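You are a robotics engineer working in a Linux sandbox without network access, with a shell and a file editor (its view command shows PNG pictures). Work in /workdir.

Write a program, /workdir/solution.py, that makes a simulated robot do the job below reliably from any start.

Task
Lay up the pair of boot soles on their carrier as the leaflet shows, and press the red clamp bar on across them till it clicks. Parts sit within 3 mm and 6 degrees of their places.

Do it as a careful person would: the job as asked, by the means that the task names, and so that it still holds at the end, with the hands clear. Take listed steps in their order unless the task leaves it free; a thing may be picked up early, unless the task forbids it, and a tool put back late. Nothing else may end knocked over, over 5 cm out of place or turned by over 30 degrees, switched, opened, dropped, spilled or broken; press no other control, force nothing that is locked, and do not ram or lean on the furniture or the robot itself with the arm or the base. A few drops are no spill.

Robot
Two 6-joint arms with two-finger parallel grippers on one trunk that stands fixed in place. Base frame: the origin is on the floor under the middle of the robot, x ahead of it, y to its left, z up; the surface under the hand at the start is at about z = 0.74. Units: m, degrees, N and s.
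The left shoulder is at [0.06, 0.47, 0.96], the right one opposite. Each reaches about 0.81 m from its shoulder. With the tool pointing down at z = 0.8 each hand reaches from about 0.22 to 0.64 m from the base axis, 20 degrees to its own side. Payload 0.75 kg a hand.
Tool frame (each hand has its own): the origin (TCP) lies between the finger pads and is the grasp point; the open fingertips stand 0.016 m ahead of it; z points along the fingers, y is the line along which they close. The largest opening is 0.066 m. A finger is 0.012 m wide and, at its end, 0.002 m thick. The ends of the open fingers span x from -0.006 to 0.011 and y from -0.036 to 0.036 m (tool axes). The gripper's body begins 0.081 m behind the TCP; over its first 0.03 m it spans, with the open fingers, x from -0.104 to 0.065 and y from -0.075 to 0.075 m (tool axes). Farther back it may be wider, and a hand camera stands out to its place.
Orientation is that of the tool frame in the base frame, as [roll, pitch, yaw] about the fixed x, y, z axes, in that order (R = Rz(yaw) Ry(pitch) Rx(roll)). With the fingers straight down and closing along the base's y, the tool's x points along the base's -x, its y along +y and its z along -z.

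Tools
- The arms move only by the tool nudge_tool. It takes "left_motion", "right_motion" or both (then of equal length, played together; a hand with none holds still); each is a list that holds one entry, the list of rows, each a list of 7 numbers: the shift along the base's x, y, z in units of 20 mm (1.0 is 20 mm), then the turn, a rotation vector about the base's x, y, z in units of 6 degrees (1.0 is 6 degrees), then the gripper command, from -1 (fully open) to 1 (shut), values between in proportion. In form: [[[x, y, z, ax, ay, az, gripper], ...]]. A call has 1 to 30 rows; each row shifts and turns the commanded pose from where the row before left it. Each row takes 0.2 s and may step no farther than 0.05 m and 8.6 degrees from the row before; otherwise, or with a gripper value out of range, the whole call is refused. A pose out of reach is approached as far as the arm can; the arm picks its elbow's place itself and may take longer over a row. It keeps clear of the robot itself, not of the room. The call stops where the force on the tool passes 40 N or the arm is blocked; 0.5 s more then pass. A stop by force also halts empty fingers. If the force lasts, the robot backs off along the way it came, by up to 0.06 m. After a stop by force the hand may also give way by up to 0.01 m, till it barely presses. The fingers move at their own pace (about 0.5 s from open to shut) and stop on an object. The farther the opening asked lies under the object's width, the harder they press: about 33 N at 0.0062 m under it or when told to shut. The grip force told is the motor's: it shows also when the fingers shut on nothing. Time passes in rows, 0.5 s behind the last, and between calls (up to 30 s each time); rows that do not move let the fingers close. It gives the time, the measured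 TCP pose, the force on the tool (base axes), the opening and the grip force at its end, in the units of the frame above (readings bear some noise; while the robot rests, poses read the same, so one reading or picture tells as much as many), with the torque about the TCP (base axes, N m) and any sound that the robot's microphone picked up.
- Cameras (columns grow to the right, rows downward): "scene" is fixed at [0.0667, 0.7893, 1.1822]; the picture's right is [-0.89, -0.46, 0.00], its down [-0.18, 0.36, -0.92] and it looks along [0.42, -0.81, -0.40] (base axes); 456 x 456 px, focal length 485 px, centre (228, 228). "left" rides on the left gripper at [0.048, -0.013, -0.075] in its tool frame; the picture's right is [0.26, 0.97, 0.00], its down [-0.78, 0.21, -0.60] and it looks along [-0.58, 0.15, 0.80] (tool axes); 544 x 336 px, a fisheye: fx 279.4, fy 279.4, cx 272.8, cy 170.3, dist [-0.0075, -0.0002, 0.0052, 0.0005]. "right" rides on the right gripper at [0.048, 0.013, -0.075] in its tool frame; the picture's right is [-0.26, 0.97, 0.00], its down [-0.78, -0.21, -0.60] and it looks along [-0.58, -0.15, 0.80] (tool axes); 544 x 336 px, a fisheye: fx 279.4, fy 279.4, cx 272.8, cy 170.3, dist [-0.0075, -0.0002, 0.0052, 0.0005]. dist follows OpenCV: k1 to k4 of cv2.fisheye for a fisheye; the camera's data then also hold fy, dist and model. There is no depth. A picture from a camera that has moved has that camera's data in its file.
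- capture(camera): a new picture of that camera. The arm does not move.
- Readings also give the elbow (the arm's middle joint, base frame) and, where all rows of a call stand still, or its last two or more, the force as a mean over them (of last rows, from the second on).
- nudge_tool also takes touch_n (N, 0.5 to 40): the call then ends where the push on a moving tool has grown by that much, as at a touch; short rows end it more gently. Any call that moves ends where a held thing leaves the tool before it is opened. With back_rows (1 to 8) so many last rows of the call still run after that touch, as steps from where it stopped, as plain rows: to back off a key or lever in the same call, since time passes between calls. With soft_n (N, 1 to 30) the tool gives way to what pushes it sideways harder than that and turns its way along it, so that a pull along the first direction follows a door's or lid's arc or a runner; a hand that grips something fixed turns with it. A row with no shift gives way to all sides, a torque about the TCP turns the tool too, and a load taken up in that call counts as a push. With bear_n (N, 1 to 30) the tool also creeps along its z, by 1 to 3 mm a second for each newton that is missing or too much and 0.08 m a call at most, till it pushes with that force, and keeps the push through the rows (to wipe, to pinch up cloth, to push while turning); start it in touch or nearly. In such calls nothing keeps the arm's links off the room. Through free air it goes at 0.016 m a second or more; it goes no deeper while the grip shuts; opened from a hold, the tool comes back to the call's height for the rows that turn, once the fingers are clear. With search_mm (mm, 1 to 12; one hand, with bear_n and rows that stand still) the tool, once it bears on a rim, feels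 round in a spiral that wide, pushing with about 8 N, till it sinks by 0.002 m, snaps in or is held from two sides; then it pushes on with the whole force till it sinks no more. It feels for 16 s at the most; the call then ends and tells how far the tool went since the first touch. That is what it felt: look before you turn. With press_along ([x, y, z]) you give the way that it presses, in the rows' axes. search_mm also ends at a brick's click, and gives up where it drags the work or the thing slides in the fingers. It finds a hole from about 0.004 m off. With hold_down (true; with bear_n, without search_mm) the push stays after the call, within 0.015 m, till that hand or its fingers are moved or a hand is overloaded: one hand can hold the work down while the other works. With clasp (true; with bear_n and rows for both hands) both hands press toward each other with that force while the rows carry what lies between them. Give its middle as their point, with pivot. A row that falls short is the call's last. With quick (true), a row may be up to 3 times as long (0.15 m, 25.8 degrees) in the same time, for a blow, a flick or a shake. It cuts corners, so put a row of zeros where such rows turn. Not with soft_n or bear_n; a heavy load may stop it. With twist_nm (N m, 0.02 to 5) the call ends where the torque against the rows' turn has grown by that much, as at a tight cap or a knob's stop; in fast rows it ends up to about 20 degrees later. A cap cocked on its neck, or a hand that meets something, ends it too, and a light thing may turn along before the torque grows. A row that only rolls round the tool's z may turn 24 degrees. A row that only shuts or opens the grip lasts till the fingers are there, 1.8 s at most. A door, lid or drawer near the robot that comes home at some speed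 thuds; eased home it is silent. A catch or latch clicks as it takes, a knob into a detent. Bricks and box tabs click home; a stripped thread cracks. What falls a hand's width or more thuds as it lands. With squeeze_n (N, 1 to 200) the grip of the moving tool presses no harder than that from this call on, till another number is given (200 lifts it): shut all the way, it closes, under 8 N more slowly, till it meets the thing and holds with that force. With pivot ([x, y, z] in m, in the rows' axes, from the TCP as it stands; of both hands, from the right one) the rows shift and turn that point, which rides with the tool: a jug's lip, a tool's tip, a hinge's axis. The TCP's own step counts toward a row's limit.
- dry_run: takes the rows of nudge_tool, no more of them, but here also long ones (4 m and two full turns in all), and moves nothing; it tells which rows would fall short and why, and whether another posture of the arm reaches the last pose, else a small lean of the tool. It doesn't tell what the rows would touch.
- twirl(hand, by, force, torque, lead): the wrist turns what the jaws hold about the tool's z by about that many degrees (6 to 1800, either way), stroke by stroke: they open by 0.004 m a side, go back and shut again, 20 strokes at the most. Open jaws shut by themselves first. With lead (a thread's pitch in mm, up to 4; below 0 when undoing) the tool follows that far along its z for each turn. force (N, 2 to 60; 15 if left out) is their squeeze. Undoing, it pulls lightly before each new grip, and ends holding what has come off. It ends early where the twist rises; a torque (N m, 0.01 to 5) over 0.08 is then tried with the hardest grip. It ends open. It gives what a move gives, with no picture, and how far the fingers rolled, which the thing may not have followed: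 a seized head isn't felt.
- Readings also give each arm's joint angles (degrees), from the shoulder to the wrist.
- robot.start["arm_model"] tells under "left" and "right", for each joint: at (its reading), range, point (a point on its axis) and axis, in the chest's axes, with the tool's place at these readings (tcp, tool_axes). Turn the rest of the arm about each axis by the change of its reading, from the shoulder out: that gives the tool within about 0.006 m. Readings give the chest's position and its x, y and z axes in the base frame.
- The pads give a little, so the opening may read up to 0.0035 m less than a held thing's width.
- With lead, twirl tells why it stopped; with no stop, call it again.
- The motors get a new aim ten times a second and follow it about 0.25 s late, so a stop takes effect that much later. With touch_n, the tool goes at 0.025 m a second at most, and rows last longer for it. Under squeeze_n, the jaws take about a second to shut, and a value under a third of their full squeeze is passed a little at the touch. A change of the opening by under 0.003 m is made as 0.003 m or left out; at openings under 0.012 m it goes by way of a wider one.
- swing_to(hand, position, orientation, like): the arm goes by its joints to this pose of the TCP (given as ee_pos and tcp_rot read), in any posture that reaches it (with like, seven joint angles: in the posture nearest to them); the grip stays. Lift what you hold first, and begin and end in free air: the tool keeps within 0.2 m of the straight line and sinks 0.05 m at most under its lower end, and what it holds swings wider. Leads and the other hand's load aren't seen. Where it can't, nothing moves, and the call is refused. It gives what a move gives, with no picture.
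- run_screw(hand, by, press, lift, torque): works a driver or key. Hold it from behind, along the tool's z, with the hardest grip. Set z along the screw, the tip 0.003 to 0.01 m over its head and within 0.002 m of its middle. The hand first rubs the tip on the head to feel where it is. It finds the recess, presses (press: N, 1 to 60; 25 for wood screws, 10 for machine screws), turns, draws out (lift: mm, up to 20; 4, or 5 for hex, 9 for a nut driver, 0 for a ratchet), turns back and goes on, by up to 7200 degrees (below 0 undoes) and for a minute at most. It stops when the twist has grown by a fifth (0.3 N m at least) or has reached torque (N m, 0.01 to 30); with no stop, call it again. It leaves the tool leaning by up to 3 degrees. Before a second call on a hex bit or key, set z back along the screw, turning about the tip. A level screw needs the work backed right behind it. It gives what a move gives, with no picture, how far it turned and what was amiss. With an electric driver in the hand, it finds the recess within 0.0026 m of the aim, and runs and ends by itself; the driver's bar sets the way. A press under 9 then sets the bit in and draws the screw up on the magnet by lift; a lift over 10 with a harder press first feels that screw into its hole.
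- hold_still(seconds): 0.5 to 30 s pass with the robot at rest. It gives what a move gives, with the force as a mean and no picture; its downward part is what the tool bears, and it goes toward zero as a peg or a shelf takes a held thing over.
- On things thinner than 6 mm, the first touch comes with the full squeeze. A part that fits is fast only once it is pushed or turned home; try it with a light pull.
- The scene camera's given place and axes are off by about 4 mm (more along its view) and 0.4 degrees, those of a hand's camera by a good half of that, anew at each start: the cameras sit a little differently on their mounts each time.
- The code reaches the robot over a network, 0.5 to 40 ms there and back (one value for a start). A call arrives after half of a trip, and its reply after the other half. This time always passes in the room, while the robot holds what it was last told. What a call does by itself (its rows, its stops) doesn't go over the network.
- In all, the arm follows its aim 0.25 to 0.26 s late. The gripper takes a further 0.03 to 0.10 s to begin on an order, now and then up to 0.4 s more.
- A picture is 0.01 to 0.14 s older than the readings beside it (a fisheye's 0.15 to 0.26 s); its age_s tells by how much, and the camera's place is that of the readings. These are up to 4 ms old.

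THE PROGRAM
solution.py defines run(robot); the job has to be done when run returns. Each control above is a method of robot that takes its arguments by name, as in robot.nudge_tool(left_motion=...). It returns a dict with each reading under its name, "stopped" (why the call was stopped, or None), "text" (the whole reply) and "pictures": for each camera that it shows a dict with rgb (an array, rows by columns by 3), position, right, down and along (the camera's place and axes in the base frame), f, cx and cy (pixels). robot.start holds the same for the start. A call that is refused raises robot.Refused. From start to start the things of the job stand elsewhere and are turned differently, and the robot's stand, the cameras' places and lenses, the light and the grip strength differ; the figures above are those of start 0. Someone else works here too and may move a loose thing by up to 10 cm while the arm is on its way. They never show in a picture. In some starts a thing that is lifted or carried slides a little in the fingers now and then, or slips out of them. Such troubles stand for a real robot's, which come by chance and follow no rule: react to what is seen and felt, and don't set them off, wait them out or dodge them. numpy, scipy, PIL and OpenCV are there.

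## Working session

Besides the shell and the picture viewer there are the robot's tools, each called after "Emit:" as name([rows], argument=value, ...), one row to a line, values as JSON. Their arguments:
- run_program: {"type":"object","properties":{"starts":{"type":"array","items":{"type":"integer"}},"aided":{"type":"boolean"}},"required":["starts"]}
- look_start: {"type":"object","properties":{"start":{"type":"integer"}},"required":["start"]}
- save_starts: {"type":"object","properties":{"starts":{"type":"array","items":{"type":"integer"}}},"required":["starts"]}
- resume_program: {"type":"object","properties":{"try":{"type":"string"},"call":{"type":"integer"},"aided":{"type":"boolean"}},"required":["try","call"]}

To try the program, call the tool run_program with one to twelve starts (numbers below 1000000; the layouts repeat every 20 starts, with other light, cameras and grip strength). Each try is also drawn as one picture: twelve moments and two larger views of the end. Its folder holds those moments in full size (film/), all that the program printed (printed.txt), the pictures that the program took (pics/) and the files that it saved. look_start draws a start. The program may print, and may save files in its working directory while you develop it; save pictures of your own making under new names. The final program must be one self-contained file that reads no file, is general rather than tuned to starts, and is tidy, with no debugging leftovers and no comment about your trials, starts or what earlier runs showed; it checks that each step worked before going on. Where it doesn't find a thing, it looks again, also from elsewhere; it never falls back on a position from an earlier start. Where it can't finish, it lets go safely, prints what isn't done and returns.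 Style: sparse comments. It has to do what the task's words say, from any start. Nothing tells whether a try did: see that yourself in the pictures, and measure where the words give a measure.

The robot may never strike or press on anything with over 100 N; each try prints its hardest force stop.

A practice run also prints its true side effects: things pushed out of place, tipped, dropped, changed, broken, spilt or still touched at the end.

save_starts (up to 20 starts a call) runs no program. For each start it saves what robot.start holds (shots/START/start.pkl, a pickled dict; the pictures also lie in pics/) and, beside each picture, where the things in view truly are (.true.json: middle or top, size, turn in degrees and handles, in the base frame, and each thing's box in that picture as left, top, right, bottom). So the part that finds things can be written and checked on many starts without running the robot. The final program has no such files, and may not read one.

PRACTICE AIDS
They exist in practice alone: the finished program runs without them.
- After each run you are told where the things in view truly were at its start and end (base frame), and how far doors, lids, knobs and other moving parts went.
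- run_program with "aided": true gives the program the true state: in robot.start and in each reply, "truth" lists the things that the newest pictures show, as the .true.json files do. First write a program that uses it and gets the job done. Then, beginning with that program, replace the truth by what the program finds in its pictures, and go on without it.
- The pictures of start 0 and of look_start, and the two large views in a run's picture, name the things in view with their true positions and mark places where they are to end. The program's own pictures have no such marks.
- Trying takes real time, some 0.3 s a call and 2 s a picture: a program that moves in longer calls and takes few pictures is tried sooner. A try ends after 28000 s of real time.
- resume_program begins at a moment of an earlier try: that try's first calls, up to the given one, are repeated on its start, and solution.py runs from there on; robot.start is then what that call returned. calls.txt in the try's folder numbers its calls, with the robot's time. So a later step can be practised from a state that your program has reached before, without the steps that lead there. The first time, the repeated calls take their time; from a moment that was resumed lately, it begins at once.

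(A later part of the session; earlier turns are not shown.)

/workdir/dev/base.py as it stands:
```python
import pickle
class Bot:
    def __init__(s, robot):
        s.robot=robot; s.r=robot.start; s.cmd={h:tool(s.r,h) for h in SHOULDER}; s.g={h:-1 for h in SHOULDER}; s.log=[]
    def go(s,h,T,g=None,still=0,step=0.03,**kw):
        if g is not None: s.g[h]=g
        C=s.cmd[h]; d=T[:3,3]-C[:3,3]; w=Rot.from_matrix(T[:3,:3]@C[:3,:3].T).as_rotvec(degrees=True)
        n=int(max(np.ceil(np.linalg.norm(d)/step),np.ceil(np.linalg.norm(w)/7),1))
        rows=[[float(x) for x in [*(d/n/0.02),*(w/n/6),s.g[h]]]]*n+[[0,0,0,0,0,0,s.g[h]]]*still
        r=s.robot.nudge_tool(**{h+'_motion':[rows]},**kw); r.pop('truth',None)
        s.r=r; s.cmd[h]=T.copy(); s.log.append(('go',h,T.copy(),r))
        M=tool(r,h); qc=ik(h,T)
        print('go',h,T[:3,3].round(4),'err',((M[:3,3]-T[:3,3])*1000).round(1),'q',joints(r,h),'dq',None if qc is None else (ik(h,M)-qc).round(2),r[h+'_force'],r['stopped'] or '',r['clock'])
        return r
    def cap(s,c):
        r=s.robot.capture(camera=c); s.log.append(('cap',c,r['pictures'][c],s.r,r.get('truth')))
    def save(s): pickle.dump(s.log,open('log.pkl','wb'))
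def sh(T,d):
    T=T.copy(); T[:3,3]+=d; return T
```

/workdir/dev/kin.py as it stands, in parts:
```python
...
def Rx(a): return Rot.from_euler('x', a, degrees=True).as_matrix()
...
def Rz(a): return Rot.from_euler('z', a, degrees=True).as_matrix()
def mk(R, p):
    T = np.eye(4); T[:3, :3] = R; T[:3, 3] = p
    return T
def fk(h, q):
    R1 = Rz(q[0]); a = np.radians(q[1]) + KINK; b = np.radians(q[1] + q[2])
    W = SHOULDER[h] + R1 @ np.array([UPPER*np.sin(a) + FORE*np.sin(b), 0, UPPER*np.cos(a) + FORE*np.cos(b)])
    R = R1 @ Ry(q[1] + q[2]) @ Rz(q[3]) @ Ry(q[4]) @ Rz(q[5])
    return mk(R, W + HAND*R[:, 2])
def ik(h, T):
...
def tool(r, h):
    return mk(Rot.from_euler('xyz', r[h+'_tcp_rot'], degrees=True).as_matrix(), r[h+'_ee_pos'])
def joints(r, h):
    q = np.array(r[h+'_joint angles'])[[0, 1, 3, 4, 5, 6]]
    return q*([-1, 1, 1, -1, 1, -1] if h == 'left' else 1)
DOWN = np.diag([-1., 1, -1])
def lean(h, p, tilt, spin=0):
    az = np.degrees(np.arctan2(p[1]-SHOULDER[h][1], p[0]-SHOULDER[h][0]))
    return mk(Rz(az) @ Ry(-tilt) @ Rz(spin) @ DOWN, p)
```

Emit:
run_program(starts=[0])

```text
start 0: the program ran to its end; ended at 100 s after 132 calls; force stops 0; side effects: none; picture: runs/003_start0/film.png
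truly, at the start (base frame, m): sole carrier middle [0.488, 0.0, 0.769], turned -90.0 degrees; heel counter middle [0.35, 0.213, 0.775], turned 71.0 degrees; toe guard middle [0.613, 0.208, 0.766], turned -90.0 degrees; heel cushion middle [0.442, 0.195, 0.754], turned -113.0 degrees; nylon shank middle [0.478, 0.278, 0.754], turned -90.0 degrees; forefoot pad middle [0.533, 0.2, 0.754], turned -90.0 degrees; left insole middle [0.48, -0.39, 0.763], turned -87.0 degrees; heel counter middle [0.334, -0.235, 0.775], turned -85.0 degrees; toe guard middle [0.617, -0.225, 0.766], turned -69.0 degrees; heel cushion middle [0.438, -0.243, 0.754], turned 78.0 degrees; nylon shank middle [0.392, -0.327, 0.754], turned -104.0 degrees; forefoot pad middle [0.515, -0.208, 0.754], turned -87.0 degrees; right insole middle [0.487, 0.379, 0.763], turned -90.0 degrees; clamp bar middle [0.485, -0.462, 0.756], turned -177.0 degrees; sole parts board middle [0.477, -0.32, 0.75], turned -87.0 degrees; sole parts board middle [0.488, 0.29, 0.75], turned -90.0 degrees
truly, at the end (base frame, m): sole carrier middle [0.488, 0.0, 0.769], turned -90.0 degrees; heel counter middle [0.35, 0.213, 0.775], turned 71.0 degrees; toe guard middle [0.613, 0.208, 0.766], turned -90.0 degrees; heel cushion middle [0.442, 0.195, 0.754], turned -113.0 degrees; nylon shank middle [0.478, 0.278, 0.754], turned -90.0 degrees; forefoot pad middle [0.533, 0.2, 0.754], turned -90.0 degrees; left insole middle [0.48, -0.39, 0.763], turned -87.0 degrees; heel counter middle [0.334, -0.235, 0.775], turned -85.0 degrees; toe guard middle [0.617, -0.225, 0.766], turned -69.0 degrees; heel cushion middle [0.438, -0.243, 0.754], turned 78.0 degrees; nylon shank middle [0.392, -0.327, 0.754], turned -104.0 degrees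; forefoot pad middle [0.515, -0.208, 0.754], turned -87.0 degrees; right insole middle [0.487, 0.379, 0.763], turned -90.0 degrees; clamp bar middle [0.485, -0.462, 0.756], turned -177.0 degrees; sole parts board middle [0.488, 0.29, 0.75], turned -90.0 degrees; sole parts board middle [0.477, -0.32, 0.75], turned -87.0 degrees
8 -0.97  1.4  -1.45 -0.34  1.16] [-2.6, 3.8, -0.5]  83.4
go left [0.42  0.082 0.9  ] err [-2.2  5.   1.6] q [-46.6  30.5  76.9  -1.1  62.8  -0.4] dq [ 0.69 -1.07  1.51 -1.45 -0.36  1.16] [-3.2, 3.9, -0.3]  84.1
go left [0.42 0.08 0.9 ] err [-2.4  4.6  0.9] q [-46.8  30.9  76.4  -1.1  62.9  -0.6] dq [ 0.63 -0.94  1.42 -1.44 -0.3   1.1 ] [-2.3, 3.9, -0.7]  84.8
go left [0.42  0.082 0.9  ] err [-2.3  2.5  1. ] q [-46.8  30.9  76.3  -1.1  63.   -0.6] dq [ 0.48 -0.62  0.85 -1.41 -0.05  0.93] [-1.2, 2.2, 0.7]  85.5
go left [0.42  0.084 0.9  ] err [-2.1  0.8  0.9] q [-46.7  30.9  76.3  -1.1  63.   -0.6] dq [ 0.36 -0.34  0.39 -1.39  0.13  0.8 ] [0.7, -1.3, 0.7]  86.3
go left [0.42  0.086 0.9  ] err [-3.   1.1 -2.2] q [-46.6  30.9  76.9  -1.1  62.8  -0.4] dq [ 0.27 -0.05  0.47 -1.27  0.17  0.66] [1.3, -3.0, 1.3]  87.0
go left [0.42  0.088 0.9  ] err [-2.8  1.8 -4.1] q [-46.4  30.9  77.3  -1.1  62.7  -0.2] dq [ 0.35  0.19  0.4  -1.28  0.3   0.75] [1.4, -3.0, 1.1]  87.7
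go left [0.42 0.09 0.9 ] err [-3.2  1.  -6.2] q [-46.4  30.9  77.7  -1.1  62.5  -0.1] dq [ 0.25  0.51  0.24 -1.27  0.33  0.65] [2.5, -1.9, 0.7]  88.4
go left [0.42  0.092 0.9  ] err [-3.5  2.  -8.9] q [-46.2  30.9  78.2  -1.1  62.4   0.1] dq [ 0.32  0.71  0.43 -1.3   0.26  0.83] [2.6, -2.8, 0.4]  89.1
go left [0.42  0.094 0.9  ] err [ -3.4   2.3 -11.1] q [-46.   30.9  78.7  -1.1  62.2   0.3] dq [ 0.31  1.02  0.31 -1.18  0.37  0.77] [2.8, -3.5, 0.1]  89.8
go left [0.42  0.096 0.9  ] err [ -3.9   2.7 -14.4] q [-45.8  30.9  79.3  -1.2  61.8   0.5] dq [ 0.29  1.32  0.44 -1.16  0.24  0.66] [3.4, -3.8, -0.3]  90.5
go left [0.42  0.098 0.9  ] err [ -3.8   2.8 -15.7] q [-45.6  30.8  79.7  -1.2  61.8   0.6] dq [ 0.35  1.54  0.32 -1.28  0.35  0.77] [3.4, -4.9, -0.1]  91.2
go left [0.42 0.1  0.9 ] err [ -4.1   3.4 -15.9] q [-45.4  30.5  80.2  -1.2  61.6   0.8] dq [ 0.38  1.44  0.54 -1.28  0.24  0.8 ] [4.0, -3.7, -0.2]  92.0
go left [0.66 0.1  0.93] err [-4.4  1.6 -4.3] q [-31.3  44.4  63.   -4.6  18.6   4.7] dq [ 0.35 -0.5   1.29 -4.72  0.17  4.76] [-3.9, 2.6, -0.4]  94.7
go left [0.68 0.12 0.9 ] err [-5.2  2.5 -5.1] q [-29.   48.1  62.3  -6.5  15.6   6.7] dq [ 0.45 -0.7   1.94 -6.41 -0.34  6.47] [-4.4, 1.9, 0.7]  96.0
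go left [0.66 0.06 0.9 ] err [-1.9  3.3 -4.3] q [-33.8  52.1  54.3  -4.   19.3   3.9] dq [ 0.5  -0.35  1.15 -4.08 -0.05  3.88] [-5.2, 4.1, 0.4]  97.5
go left [0.4 0.2 1. ] err [ 4.3 -1.2 -8.1] q [-37.7  10.3  90.3  -1.1  70.4   0.8] dq [ 0.71  1.67 -0.82 -1.12  0.16  0.73] [3.2, -2.0, 0.8]  100.3
```

```bash
cd /workdir && cat > dev/a1.py <<'EOF'
exec(open('dev/kin.py').read())
import pickle, matplotlib
matplotlib.use('Agg'); import matplotlib.pyplot as plt
L=pickle.load(open('runs/003_start0/log.pkl','rb'))
G=[l for l in L if l[0]=='go' and l[1]=='left'][:124]
qc=np.array([ik('left',l[2]) for l in G]); qm=np.array([ik('left',tool(l[3],'left')) for l in G]); qj=np.array([joints(l[3],'left') for l in G])
fig,ax=plt.subplots(7,1,figsize=(14,14))
for i in range(6):
    ax[i].plot(qc[:,i],'.-',label='cmd');ax[i].plot(qm[:,i],'.-');ax[i].plot(qj[:,i],'.-');ax[i].grid()
e=np.array([tool(l[3],'left')[:3,3]-l[2][:3,3] for l in G])*1000
ax[6].plot(e);ax[6].grid()
plt.tight_layout();plt.savefig('v/a.png',dpi=80)
EOF
python3 dev/a1.py; head -12 runs/003_start0/printed.txt; ls runs/003_start0/pics
```

```text
go right [ 0.3 -0.4  1. ] err [0.8 1.7 2.8] q [ 16.2 -19.  120.6   0.5  78.7  16. ] dq [-0.1   0.38 -0.87  0.53  0.86 -0.2 ] [2.9, 0.4, 0.9]  2.1
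go left [0.42 0.1  0.9 ] err [-2.6  1.5  6.4] q [-45.5  28.2  79.8  -1.   62.2   0.6] dq [ 0.26 -0.83  0.1  -1.03  0.94  0.56] [-0.4, 0.3, 0.7]  4.2
go left [0.42 0.1  0.9 ] err [-1.9  0.7  4.9] q [-45.5  28.4  80.   -1.2  61.7   0.8] dq [ 0.3  -0.66  0.13 -1.16  0.53  0.66] [0.3, 0.0, 1.5]  5.0
go left [0.42 0.1  0.9 ] err [-2.   0.9  4.6] q [-45.5  28.4  80.   -1.2  61.7   0.8] dq [ 0.35 -0.68  0.23 -1.28  0.46  0.77] [0.9, -1.0, 1.0]  5.7
go left [0.42 0.1  0.9 ] err [-2.   1.   4.4] q [-45.4  28.4  80.   -1.2  61.7   0.8] dq [ 0.36 -0.68  0.27 -1.28  0.42  0.78] [1.0, -1.3, 1.0]  6.4
go left [0.42  0.1   0.902] err [-1.9  1.   2.1] q [-45.4  28.4  80.   -1.2  61.7   0.8] dq [ 0.37 -0.46  0.35 -1.28  0.22  0.79] [0.5, -0.7, 1.1]  7.1
go left [0.42  0.1   0.904] err [-1.9  1.1 -0.1] q [-45.4  28.4  80.1  -1.2  61.7   0.8] dq [ 0.37 -0.33  0.58 -1.29 -0.13  0.8 ] [1.2, -0.7, 0.9]  7.8
go left [0.42  0.1   0.906] err [-2.7  1.7 -2.2] q [-45.4  28.4  80.1  -1.2  61.9   0.8] dq [ 0.36 -0.27  0.86 -1.28 -0.29  0.77] [-0.3, -0.6, -1.2]  8.5
go left [0.42  0.1   0.908] err [-3.4  3.2 -4.4] q [-45.4  28.4  80.   -1.2  62.4   0.9] dq [ 0.42 -0.12  1.   -1.28 -0.07  0.83] [-2.3, 1.6, -0.9]  9.2
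go left [0.42 0.1  0.91] err [-3.6  3.4 -6.3] q [-45.4  28.4  80.   -1.2  62.6   0.9] dq [ 0.42  0.    1.16 -1.28 -0.25  0.82] [-1.8, 1.1, -1.4]  10.0
go left [0.42  0.1   0.912] err [-3.7  4.  -7.3] q [-45.4  28.4  79.8  -1.2  62.9   0.9] dq [ 0.46  0.09  1.19 -1.28 -0.17  0.86] [-2.0, 2.6, -2.0]  10.7
go left [0.42  0.1   0.914] err [-4.1  3.9 -8.3] q [-45.4  28.4  79.6  -1.2  63.3   0.9] dq [ 0.42  0.23  1.13 -1.27 -0.05  0.8 ] [-1.6, 1.6, -0.9]  11.4
000_left.json
000_left.png
000_right.json
000_right.png
000_scene.json
000_scene.png
143_left.json
143_left.png
145_left.json
145_left.png
148_left.json
148_left.pngTraceback (most recent call last):
  File "/workdir/dev/a1.py", line 2, in <module>
    import pickle, matplotlib
ModuleNotFoundError: No module named 'matplotlib'
```

```bash
cd /workdir && pip list 2>/dev/null | head -40; cat > dev/plot.py <<'EOF'
import cv2, numpy as np
COL=[(200,60,0),(0,0,220),(0,150,0),(180,0,180),(0,150,200),(0,0,0)]
def panel(series,w=1200,h=170,title='',xs=None):
    im=np.full((h,w,3),255,np.uint8)
    a=np.concatenate([np.ravel(s) for s in series]); lo,hi=np.nanmin(a),np.nanmax(a); hi=max(hi,lo+1e-6)
    for t in np.linspace(lo,hi,5):
        y=int(h-10-(t-lo)/(hi-lo)*(h-20)); cv2.line(im,(60,y),(w,y),(225,225,225)); cv2.putText(im,f'{t:.2f}',(2,y+4),0,.4,(0,0,0))
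    for k,s in enumerate(series):
        x=np.arange(len(s)) if xs is None else np.array(xs)
        P=np.c_[60+(x-x.min())/(np.ptp(x)+1e-9)*(w-70),h-10-(np.array(s)-lo)/(hi-lo)*(h-20)].astype(np.int32)
        if xs is None: cv2.polylines(im,[P],False,COL[k%6],1,cv2.LINE_AA)
        for p in P: cv2.circle(im,tuple(map(int,p)),2,COL[k%6],-1)
    cv2.putText(im,title,(70,14),0,.5,(0,0,0))
    return im
EOF
cat > dev/a1.py <<'EOF'
exec(open('dev/kin.py').read());exec(open('dev/plot.py').read())
import pickle
L=pickle.load(open('runs/003_start0/log.pkl','rb'))
G=[l for l in L if l[0]=='go' and l[1]=='left'][:124]
qc=np.array([ik('left',l[2]) for l in G]); qm=np.array([ik('left',tool(l[3],'left')) for l in G]); qj=np.array([joints(l[3],'left') for l in G])
e=np.array([tool(l[3],'left')[:3,3]-l[2][:3,3] for l in G])*1000
cv2.imwrite('v/a.png',np.vstack([panel([qc[:,i],qm[:,i],qj[:,i]],title=f'q{i}') for i in range(6)]+[panel(e.T)]))
ims=[cv2.imread(f'runs/003_start0/pics/{n:03d}_left.png')[::-1,::-1] for n in [143,145,148]]
cv2.imwrite('v/b.png', np.vstack([cv2.resize(i,None,fx=2,fy=2,interpolation=cv2.INTER_CUBIC) for i in ims]))
EOF
python3 dev/a1.py
```

```text
(no output)
```

View /workdir/v/a.png

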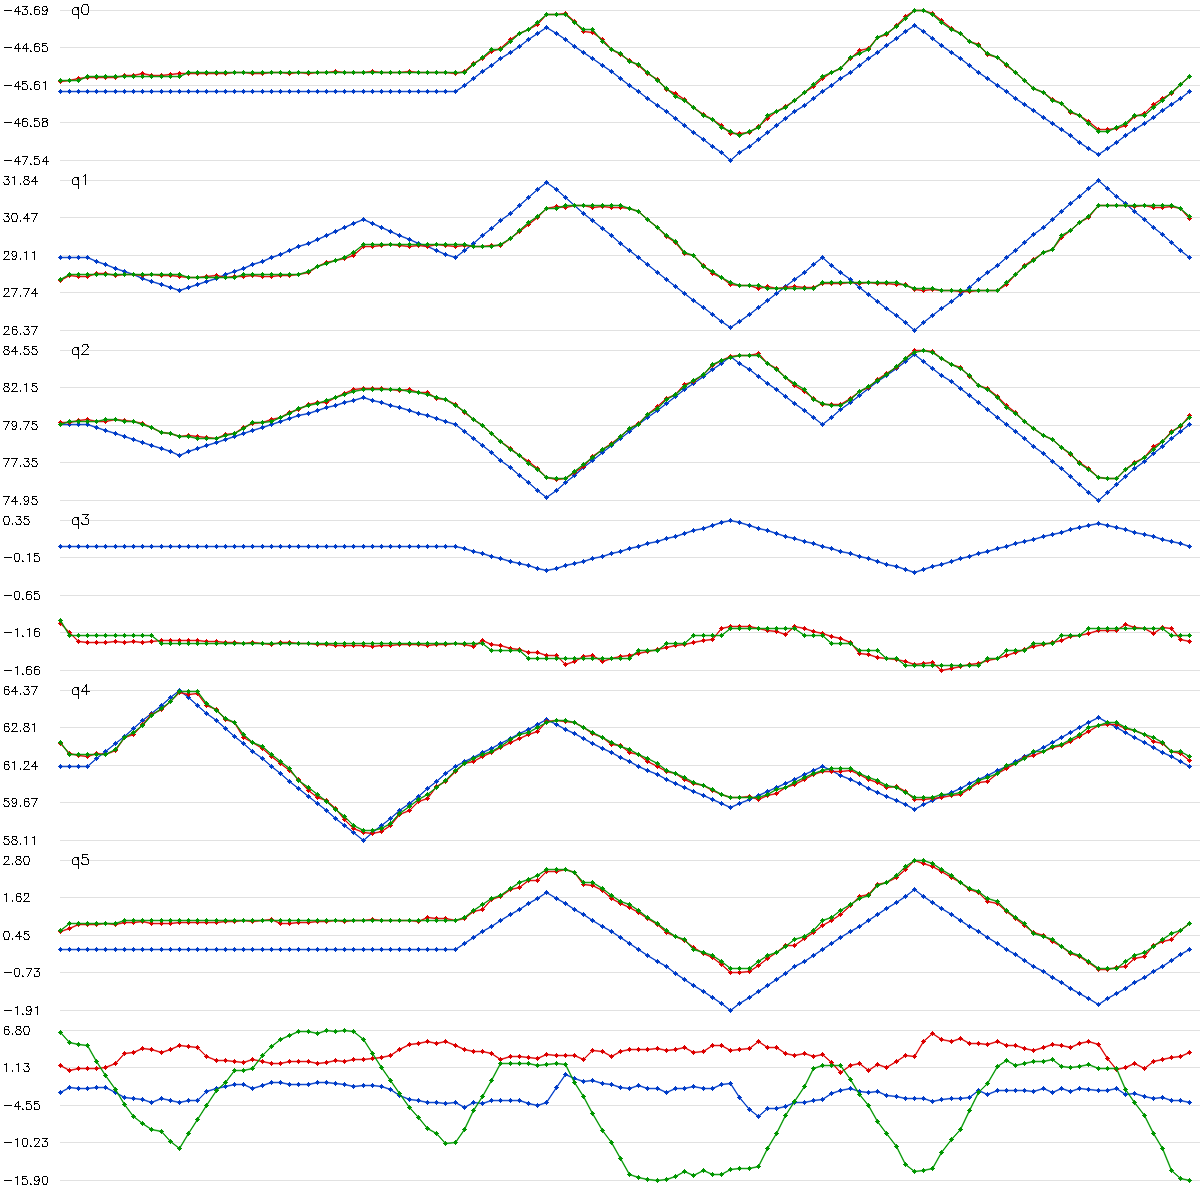

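View /workdir/v/b.png

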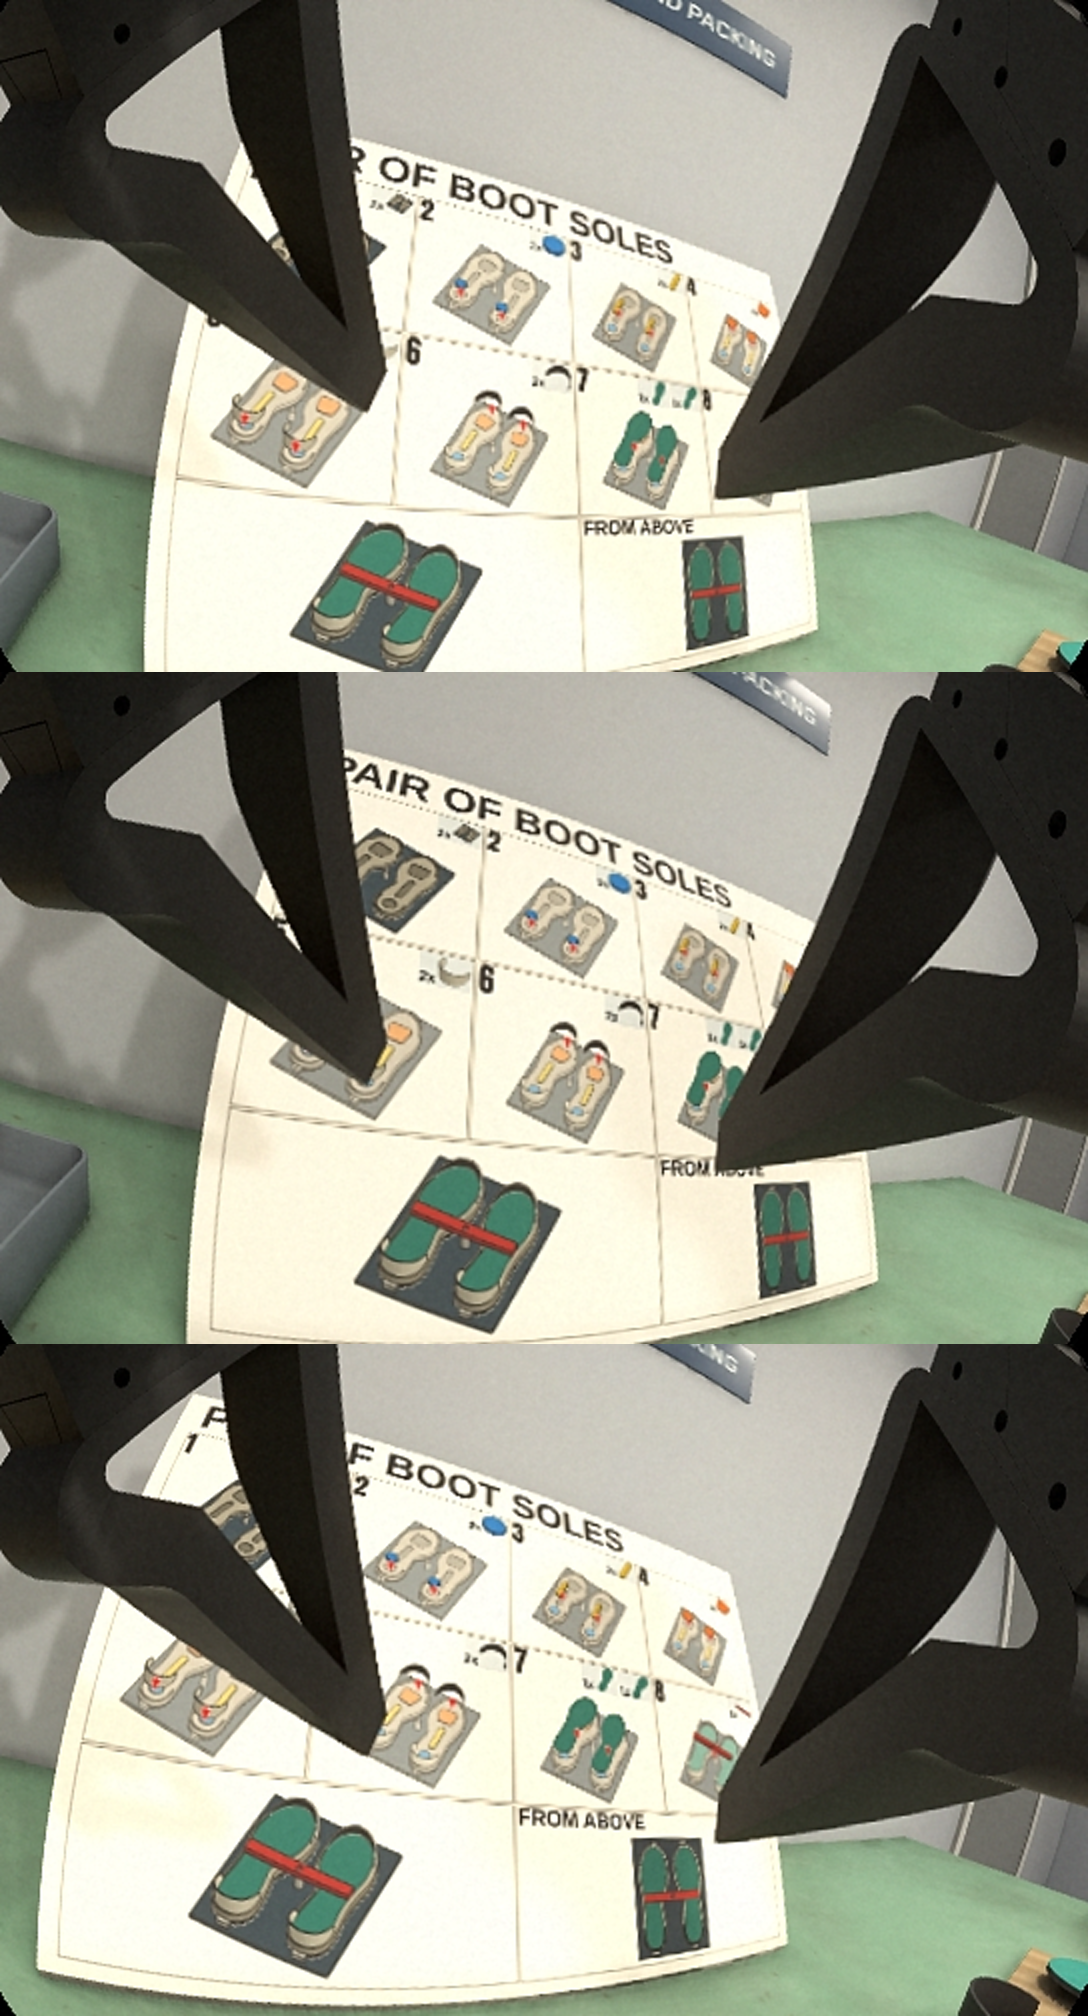

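```bash
cd /workdir && cat >> dev/kin.py <<'EOF'
def mount(h):
    s = 1 if h == 'left' else -1
    M = np.array([[0.26*s, 0.97, 0], [-0.78, 0.21*s, -0.60], [-0.58, 0.15*s, 0.80]]).T
    u, _, v = np.linalg.svd(M)
    return mk(u @ v, [0.048, -0.013*s, -0.075])
EOF
cat > dev/e2.py <<'EOF'
def look(b,h,tgt,dist,tilt,spin,roll=0):
    tgt=np.array(tgt,float); M=mount(h)
    ray=M[:3,:3]@np.array([0,-0.2,1])/np.hypot(.2,1)
    R=lean(h,tgt,tilt,spin)[:3,:3]@Rx(roll)
    T=mk(R,tgt-R@(M[:3,3]+dist*ray)); q=ik(h,T)
    if q is None or q[1]>68 or q[2]<14 or q[4]>120 or T[2,3]<0.835 or abs(q[5])>170: print('skip',tgt,dist,tilt,spin,T[:3,3],q); return
    if dry: print('ok',T[:3,3].round(3),q.round()); return
    b.go(h,T,still=2); b.cap(h)
dry=False
def seq(b):
    h='left'
    for a in [([.49,.04,.775],.32,-10,0),([.49,.04,.775],.32,-10,45),([.47,.06,.775],.28,0,45),([.40,.06,.775],.17,-10,45),([.40,.06,.775],.17,0,0),([.40,.06,.775],.17,10,90),([.40,.06,.775],.17,10,-45),([.40,.06,.775],.2,25,-135),
      ([.40,.06,.775],.2,25,-160),([.40,.06,.775],.17,10,-80),([.49,.06,.775],.17,10,0),([.49,.06,.775],.17,10,50),([.49,.06,.775],.17,30,100),([.5,.0,.79],.16,30,20),([.5,.0,.79],.2,30,-30),([.58,.06,.775],.19,35,0),([.59,.06,.775],.18,40,30),([.59,.06,.775],.2,40,-30),([.59,.06,.775],.28,20,0),
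      ([.613,.208,.76],.2,15,0),([.613,.208,.76],.19,30,45),([.613,.208,.76],.2,35,-50),([.56,.2,.76],.2,25,90),([.533,.2,.76],.18,0,0),([.533,.2,.76],.19,15,-70),([.478,.278,.76],.18,-15,20),([.478,.278,.76],.19,5,110),
      ([.487,.379,.765],.26,-25,10),([.487,.379,.765],.26,-10,100),([.487,.379,.765],.26,-10,-80),([.55,.379,.765],.18,-10,10),([.42,.379,.765],.18,-20,10),
      ([.35,.213,.775],.2,-25,0),([.35,.213,.775],.19,0,60),([.35,.213,.775],.19,0,120),([.35,.213,.775],.19,0,160),([.35,.213,.775],.19,10,0),([.35,.213,.775],.19,0,-60),([.35,.213,.775],.19,0,-120)]:
        look(b,h,*a)
    if not dry: b.go(h,mk(DOWN,[0.3,0.4,1.0]))
    h='right'
    for a in [([.49,-.04,.775],.32,-10,0),([.49,-.04,.775],.32,-10,-45),([.40,-.06,.775],.17,-10,-45),([.49,-.06,.775],.17,10,-50),([.59,-.06,.775],.18,40,-30),([.59,-.06,.775],.2,40,30),([.617,-.225,.76],.2,15,0),([.617,-.225,.76],.2,35,-60),([.617,-.225,.76],.2,35,60),
       ([.485,-.462,.76],.2,-20,0),([.485,-.462,.76],.18,0,90),([.485,-.462,.76],.18,0,-90),([.48,-.39,.765],.26,-20,0),([.334,-.235,.775],.19,0,0),([.334,-.235,.775],.19,0,-100)]:
        look(b,h,*a)
def run(robot):
    np.set_printoptions(suppress=True,linewidth=200)
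    b=Bot(robot)
    b.go('right',mk(DOWN,[0.3,-0.4,1.0]))
    seq(b)
    b.save()
EOF
cat dev/kin.py dev/base.py dev/e2.py > solution.py; python3 -c "
import solution as s
s.dry=True; s.seq(None)"
```

```text
skip [0.49  0.04  0.775] 0.32 -10 0 [0.44185704 0.05742943 1.0005316 ] None
skip [0.49  0.04  0.775] 0.32 -10 45 [ 0.43193715 -0.00848031  0.99355067] None
ok [0.402 0.043 0.953] [-51.  43.  45.   0.  92. -51.]
ok [0.386 0.046 0.854] [-52.  52.  47.  -0.  91. -47.]
ok [0.381 0.074 0.854] [-51.  38.  74.   0.  69.  -1.]
ok [0.377 0.052 0.853] [-53.  34.  81.   1.  55. -93.]
ok [0.388 0.093 0.849] [-49.  30.  89.  -0.  51.  47.]
ok [0.406 0.101 0.879] [-46.  22. 100.  -3.  34. 141.]
ok [0.404 0.086 0.883] [-48.  23.  97.  -2.  35. 164.]
ok [0.402 0.091 0.851] [-48.  32.  85.  -1.  53.  83.]
ok [0.46  0.081 0.848] [-44.  41.  69.   0.  60.  -1.]
ok [0.458 0.061 0.851] [-46.  43.  64.   0.  63. -52.]
ok [0.453 0.066 0.848] [ -46.   32.   90.    3.   28. -105.]
ok [0.459 0.028 0.842] [-48.  38.  80.   1.  31. -22.]
ok [0.451 0.067 0.864] [-46.  30.  90.  -1.  30.  32.]
ok [0.512 0.104 0.836] [-39.  35.  90.   2.  20.  -2.]
skip [0.59  0.06  0.775] 0.18 40 30 [0.52179399 0.08872744 0.82932717] [-40.04071826  37.52481327  89.17144453   6.43092484  13.40814003
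 -38.03139235]
skip [0.59  0.06  0.775] 0.2 40 -30 [0.5213754  0.12569794 0.83365121] [-36.44713952  33.55251011  95.84118801  -4.45082968  10.64468984
  35.35349897]
ok [0.481 0.123 0.919] [-40.  28.  80.   1.  52.  -3.]
ok [0.554 0.226 0.853] [-26.  36.  78.   0.  51.  -1.]
ok [0.545 0.21  0.835] [-29.  31.  94.   4.  24. -52.]
skip [0.613 0.208 0.76 ] 0.2 35 -50 [0.54572864 0.2633666  0.82981851] [-22.40640002  27.92707441 104.83539288  -7.89396974  12.38688786
  60.1249167 ]
ok [0.511 0.187 0.859] [-33.  28.  94.   3.  34. -97.]
ok [0.507 0.208 0.848] [-30.  40.  71.   0.  69.  -1.]
ok [0.51  0.244 0.849] [-26.  28.  93.  -1.  44.  74.]
ok [0.472 0.264 0.851] [-26.  39.  73.  -0.  83. -22.]
ok [0.475 0.25  0.858] [ -28.   27.   92.    0.   56. -114.]
ok [0.498 0.351 0.934] [-15.  40.  56.  -1. 108. -13.]
ok [0.527 0.313 0.918] [ -18.   38.   61.   -1.   91. -106.]
ok [0.501 0.434 0.927] [-5. 27. 78.  1. 85. 87.]
ok [0.539 0.37  0.856] [-12.  40.  69.  -0.  81. -11.]
ok [0.423 0.367 0.856] [-16.  27.  94.  -0.  79. -11.]
ok [0.354 0.198 0.886] [-43.  32.  81.  -0.  92.  -1.]
ok [0.323 0.196 0.872] [-46.  14. 110.   0.  57. -65.]
ok [0.351 0.181 0.872] [ -45.   19.  102.    0.   59. -123.]
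ok [0.371 0.189 0.872] [ -42.   20.  100.    0.   60. -160.]
ok [0.31  0.239 0.865] [-43.   3. 127.   0.  40.  -2.]
ok [0.349 0.245 0.872] [-38.  12. 113.   0.  55.  64.]
ok [0.377 0.23  0.872] [-37.  17. 105.   0.  58. 124.]
skip [ 0.49  -0.04   0.775] 0.32 -10 0 [ 0.44185704 -0.05742943  1.0005316 ] None
skip [ 0.49  -0.04   0.775] 0.32 -10 -45 [0.43193715 0.00848031 0.99355067] None
ok [ 0.386 -0.046  0.854] [52. 52. 47.  0. 91. 47.]
ok [ 0.458 -0.061  0.851] [46. 43. 64. -0. 63. 52.]
skip [ 0.59  -0.06   0.775] 0.18 40 -30 [ 0.52179399 -0.08872744  0.82932717] [40.04071826 37.52481327 89.17144453 -6.43092484 13.40814003 38.03139235]
skip [ 0.59  -0.06   0.775] 0.2 40 30 [ 0.5213754  -0.12569794  0.83365121] [ 36.44713952  33.55251011  95.84118801   4.45082968  10.64468984
 -35.35349897]
ok [ 0.558 -0.242  0.853] [25. 35. 79. -0. 51.  1.]
ok [ 0.54  -0.221  0.841] [ 28.  28. 101. -10.  16.  73.]
skip [ 0.617 -0.225  0.76 ] 0.2 35 60 [ 0.55320798 -0.28143642  0.83218746] [ 20.1418924   27.65803618 104.72455531   9.33216362  12.83493792
 -72.05374775]
ok [ 0.488 -0.453  0.871] [ 2. 35. 78.  0. 88.  1.]
ok [ 0.479 -0.489  0.848] [ -3.  23. 101.   0.  56. -94.]
ok [ 0.491 -0.435  0.848] [ 5. 25. 98.  0. 58. 94.]
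ok [ 0.476 -0.375  0.936] [13. 30. 73.  1. 97.  2.]
ok [ 0.306 -0.249  0.872] [ 42.   6. 121.   0.  53.   1.]
ok [ 0.325 -0.205  0.872] [ 45.  13. 111.   0.  56. 104.]
```

```bash
cd /workdir && python3 - <<'EOF'
s=open('dev/base.py').read()
a=s.index("        C=s.cmd[h]"); b=s.index("        r=s.robot.nudge_tool")
s=s[:a]+'''        C=s.cmd[h]; d=T[:3,3]-C[:3,3]; q0,q1=ik(h,C),ik(h,T)
        n=int(max(np.ceil(np.linalg.norm(d)/step),1))
        while True:
            Rs=[fk(h,q0+(q1-q0)*k/n)[:3,:3] for k in range(n+1)]
            ws=[Rot.from_matrix(Rs[k+1]@Rs[k].T).as_rotvec(degrees=True) for k in range(n)]
            if max(np.linalg.norm(w) for w in ws)<8.3: break
            n+=1
        rows=[[float(x) for x in [*(d/n/0.02),*(w/6),s.g[h]]] for w in ws]+[[0,0,0,0,0,0,s.g[h]]]*still
        while len(rows)>30:
            s.robot.nudge_tool(**{h+'_motion':[rows[:20]]},**kw); rows=rows[20:]
'''+s[b:]
open('dev/base.py','w').write(s)
s=open('dev/e2.py').read()
s=s.replace("    seq(b)\n    b.save()","""    seq(b)
    b.go('right',mk(DOWN,[0.3,-0.4,1.0]))
    h='left'
    for az in [27,72,117,162,-63]:
        b.go(h,mk(Rz(az-27*0)@DOWN,[0.33,0.33,0.95]),still=2); b.cap('scene')
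    b.go(h,mk(Rz(27)@DOWN,[0.33,0.33,0.95]),g=1,still=4); b.cap('scene')
    for g in [1,0.8,0.5,0,-0.5,-1]:
        b.go(h,lean(h,[0.6,0.6,1.2],60),g=g,still=5); b.cap(h)
    b.save()""")
s=s.replace("T[2,3]<0.835","T[2,3]<0.828").replace("[.49,.04,.775],.32,-10,0),([.49,.04,.775],.32,-10,45)","[.49,.04,.775],.32,5,0),([.49,.04,.775],.32,10,45)").replace("[.49,-.04,.775],.32,-10,0),([.49,-.04,.775],.32,-10,-45)","[.49,-.04,.775],.32,5,0),([.49,-.04,.775],.32,10,-45)")
s=s.replace("[27,72,117,162,-63]","[27,72,117,-18,-63,-153]")
open('dev/e2.py','w').write(s)
EOF
cat dev/kin.py dev/base.py dev/e2.py > solution.py; python3 -c "
import solution as s
s.dry=True; s.seq(None)
print(s.ik('left',s.lean('left',[0.6,0.6,1.2],60)))
for az in [27,72,117,-18,-63,-153]: print(s.ik('left',s.mk(s.Rz(az)@s.DOWN,[0.33,0.33,0.95])))
" | grep -v ^ok
```

```text
[ 1.35358564e+01  5.10417728e+00  7.60007542e+01 -6.75129939e-15
  3.88950685e+01  7.89885697e-15]
[-27.40757544  -6.16334199 118.67459035   0.          67.48875164
 -54.40757544]
[-27.40757544  -6.16334199 118.67459035   0.          67.48875164
 -99.40757544]
[ -27.40757544   -6.16334199  118.67459035    0.           67.48875164
 -144.40757544]
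[-27.40757544  -6.16334199 118.67459035   0.          67.48875164
  -9.40757544]
[-27.40757544  -6.16334199 118.67459035   0.          67.48875164
  35.59242456]
[-27.40757544  -6.16334199 118.67459035   0.          67.48875164
 125.59242456]
```

Emit:
run_program(starts=[0], aided=true)

```text
start 0: the program ran to its end; ended at 196 s after 137 calls; force stops 0; side effects: none; picture: runs/004_start0/film.png
truly, at the start (base frame, m): sole carrier middle [0.488, 0.0, 0.769], turned -90.0 degrees; heel counter middle [0.35, 0.213, 0.775], turned 71.0 degrees; toe guard middle [0.613, 0.208, 0.766], turned -90.0 degrees; heel cushion middle [0.442, 0.195, 0.754], turned -113.0 degrees; nylon shank middle [0.478, 0.278, 0.754], turned -90.0 degrees; forefoot pad middle [0.533, 0.2, 0.754], turned -90.0 degrees; left insole middle [0.48, -0.39, 0.763], turned -87.0 degrees; heel counter middle [0.334, -0.235, 0.775], turned -85.0 degrees; toe guard middle [0.617, -0.225, 0.766], turned -69.0 degrees; heel cushion middle [0.438, -0.243, 0.754], turned 78.0 degrees; nylon shank middle [0.392, -0.327, 0.754], turned -104.0 degrees; forefoot pad middle [0.515, -0.208, 0.754], turned -87.0 degrees; right insole middle [0.487, 0.379, 0.763], turned -90.0 degrees; clamp bar middle [0.485, -0.462, 0.756], turned -177.0 degrees; sole parts board middle [0.477, -0.32, 0.75], turned -87.0 degrees; sole parts board middle [0.488, 0.29, 0.75], turned -90.0 degrees
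truly, at the end (base frame, m): sole carrier middle [0.488, 0.0, 0.769], turned -90.0 degrees; heel counter middle [0.35, 0.213, 0.775], turned 71.0 degrees; toe guard middle [0.613, 0.208, 0.766], turned -90.0 degrees; heel cushion middle [0.442, 0.195, 0.754], turned -113.0 degrees; nylon shank middle [0.478, 0.278, 0.754], turned -90.0 degrees; forefoot pad middle [0.533, 0.2, 0.754], turned -90.0 degrees; left insole middle [0.48, -0.39, 0.763], turned -87.0 degrees; heel counter middle [0.334, -0.235, 0.775], turned -85.0 degrees; toe guard middle [0.617, -0.225, 0.766], turned -69.0 degrees; heel cushion middle [0.438, -0.243, 0.754], turned 78.0 degrees; nylon shank middle [0.392, -0.327, 0.754], turned -104.0 degrees; forefoot pad middle [0.515, -0.208, 0.754], turned -87.0 degrees; right insole middle [0.487, 0.379, 0.763], turned -90.0 degrees; clamp bar middle [0.485, -0.462, 0.756], turned -177.0 degrees; sole parts board middle [0.477, -0.32, 0.75], turned -87.0 degrees; orange t-shirt middle [0.506, -0.698, 0.784], its own corners (two of the hem, then the upper outer ends) [[0.6, -0.689, 0.744], [0.496, -0.717, 0.742], [0.587, -0.569, 0.752], [0.575, -0.757, 0.741]], the middle of its top edge [0.396, -0.665, 0.744], 12% lying open
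 28.9 74.   1.2 96.7  1.6] dq [-0.51 -1.2   1.32  0.62 -0.54 -0.14] [-3.9, -1.9, -0.4]  152.2
go right [ 0.3056 -0.2493  0.8716] err [-2.9 -2.6 -1.7] q [ 41.5   6.2 121.2   0.9  53.8   0.2] dq [-0.43  0.2   0.15  0.89  0.74 -1.04] [2.5, 2.0, -0.4]  154.8
go right [ 0.3248 -0.2046  0.8716] err [-3.3 -4.1  4.4] q [ 45.5  11.9 111.6  -1.   56.7 105.2] dq [ 0.38 -1.17  0.75 -1.04  0.65  0.77] [-1.4, -1.8, -0.7]  158.3
go right [ 0.3 -0.4  1. ] err [-2.5  0.3 -1. ] q [ 16.3 -19.3 121.7   0.2  78.3  16.4] dq [ 0.01 -0.04  0.23  0.27  0.36  0.16] [0.8, 0.6, -1.3]  160.5
go left [0.33 0.33 0.95] err [-4.5  5.3  2.8] q [-26.9  -7.7 119.8  -0.   67.7 -53.9] dq [ 0.48 -1.56  1.11  0.05  0.17  0.36] [-2.7, 2.4, -0.5]  162.2
go left [0.33 0.33 0.95] err [-2.2  4.6  3.2] q [-27.1  -7.4 119.3   0.5  67.7 -99.6] dq [ 0.28 -1.19  0.63  0.5   0.23 -0.21] [-1.9, 1.5, -0.6]  164.3
go left [0.33 0.33 0.95] err [-2.6  4.3  3.5] q [ -27.7   -7.   118.9    1.3   68.4 -145.1] dq [-0.28 -0.87  0.23  1.26  0.91 -0.64] [-2.2, 1.6, 0.1]  166.4
go left [0.33 0.33 0.95] err [-1.   3.1  3.1] q [-26.4  -7.  118.9  -1.   67.7  -8.5] dq [ 1.   -0.86  0.31 -0.93  0.22  0.85] [0.4, -0.4, 0.3]  170.8
go left [0.33 0.33 0.95] err [-2.6  3.9  3.4] q [-26.2  -6.8 118.7  -1.2  68.7  36.6] dq [ 1.16 -0.65  0.02 -1.17  1.18  0.99] [-1.8, 0.5, -0.6]  172.9
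go left [0.33 0.33 0.95] err [-2.2  4.6  3.6] q [-26.9  -6.1 117.9   0.1  69.9 125.4] dq [ 0.5   0.11 -0.84  0.14  2.48 -0.24] [-1.0, 0.7, -0.1]  176.1
go left [0.33 0.33 0.95] err [-0.3  2.9 -1.6] q [-27.   -6.1 118.9  -0.   67.7 -53.9] dq [ 0.47  0.15  0.17 -0.01  0.18  0.47] [2.5, -0.8, 0.0]  181.8
go left [0.6 0.6 1.2] err [ 0.   0.9 -3.9] q [14.3  5.5 75.7 -3.  39.9  2.6] dq [ 0.78  0.39 -0.33 -3.01  0.98  2.63] [-3.0, -0.3, -2.0]  186.6
go left [0.6 0.6 1.2] err [ 0.6  1.3 -3.1] q [14.4  5.6 75.6 -3.3 39.7  2.9] dq [ 0.89  0.42 -0.34 -3.38  0.68  2.87] [-2.9, -0.5, -1.4]  188.5
go left [0.6 0.6 1.2] err [ 0.5  3.4 -2.2] q [14.4  5.6 75.5 -2.4 39.4  2.2] dq [ 0.87  0.43 -0.42 -2.37  0.52  2.19] [-2.1, -0.2, -0.8]  190.4
go left [0.6 0.6 1.2] err [ 0.8  3.3 -2.2] q [14.4  5.6 75.5 -2.4 39.4  2.2] dq [ 0.84  0.44 -0.38 -2.35  0.37  2.16] [-1.7, -0.6, -0.7]  192.4
go left [0.6 0.6 1.2] err [ 1.   3.3 -2.1] q [14.4  5.6 75.5 -2.4 39.4  2.2] dq [ 0.84  0.48 -0.45 -2.34  0.4   2.15] [-2.4, -0.2, 0.2]  194.3
go left [0.6 0.6 1.2] err [ 1.3  3.1 -1.9] q [14.4  5.7 75.4 -2.5 39.4  2.2] dq [ 0.82  0.54 -0.56 -2.37  0.45  2.02] [-1.6, -0.9, -0.5]  196.3
```

```bash
cd /workdir && cat > dev/mont.py <<'EOF'
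import cv2, numpy as np
def mont(ims,cols,fx=1,labels=None):
    out=[]
    for k,i in enumerate(ims):
        i=cv2.resize(i,None,fx=fx,fy=fx,interpolation=cv2.INTER_CUBIC if fx>1 else cv2.INTER_AREA) if fx!=1 else i.copy()
        i=np.ascontiguousarray(i)
        if labels is not None: cv2.putText(i,str(labels[k]),(4,16),0,.55,(0,0,0),3); cv2.putText(i,str(labels[k]),(4,16),0,.55,(255,255,255),1)
        out.append(i)
    H=max(i.shape[0] for i in out);W=max(i.shape[1] for i in out)
    out=[np.pad(i,((0,H-i.shape[0]),(0,W-i.shape[1]),(0,0))) for i in out]
    while len(out)%cols: out.append(np.zeros_like(out[0]))
    return np.vstack([np.hstack(out[i:i+cols]) for i in range(0,len(out),cols)])
EOF
python3 -c "
exec(open('dev/mont.py').read())
import pickle
L=[l for l in pickle.load(open('runs/004_start0/log.pkl','rb')) if l[0]=='cap']
print([l[1][0] for l in L], len(L))
H=[(i,l) for i,l in enumerate(L) if l[1]!='scene']
cv2.imwrite('v/a.png',mont([l[2]['rgb'][...,::-1] for i,l in H],7,.5,[i for i,l in H]))
S=[(i,l) for i,l in enumerate(L) if l[1]=='scene']
cv2.imwrite('v/b.png',mont([l[2]['rgb'][...,::-1] for i,l in S],4,1,[i for i,l in S]))
"
```

```text
['l', 'l', 'l', 'l', 'l', 'l', 'l', 'l', 'l', 'l', 'l', 'l', 'l', 'l', 'l', 'l', 'l', 'l', 'l', 'l', 'l', 'l', 'l', 'l', 'l', 'l', 'l', 'l', 'l', 'l', 'l', 'l', 'l', 'l', 'l', 'l', 'l', 'l', 'l', 'r', 'r', 'r', 'r', 'r', 'r', 'r', 'r', 'r', 'r', 'r', 'r', 'r', 'r', 'r', 's', 's', 's', 's', 's', 's', 's', 'l', 'l', 'l', 'l', 'l', 'l'] 67
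```

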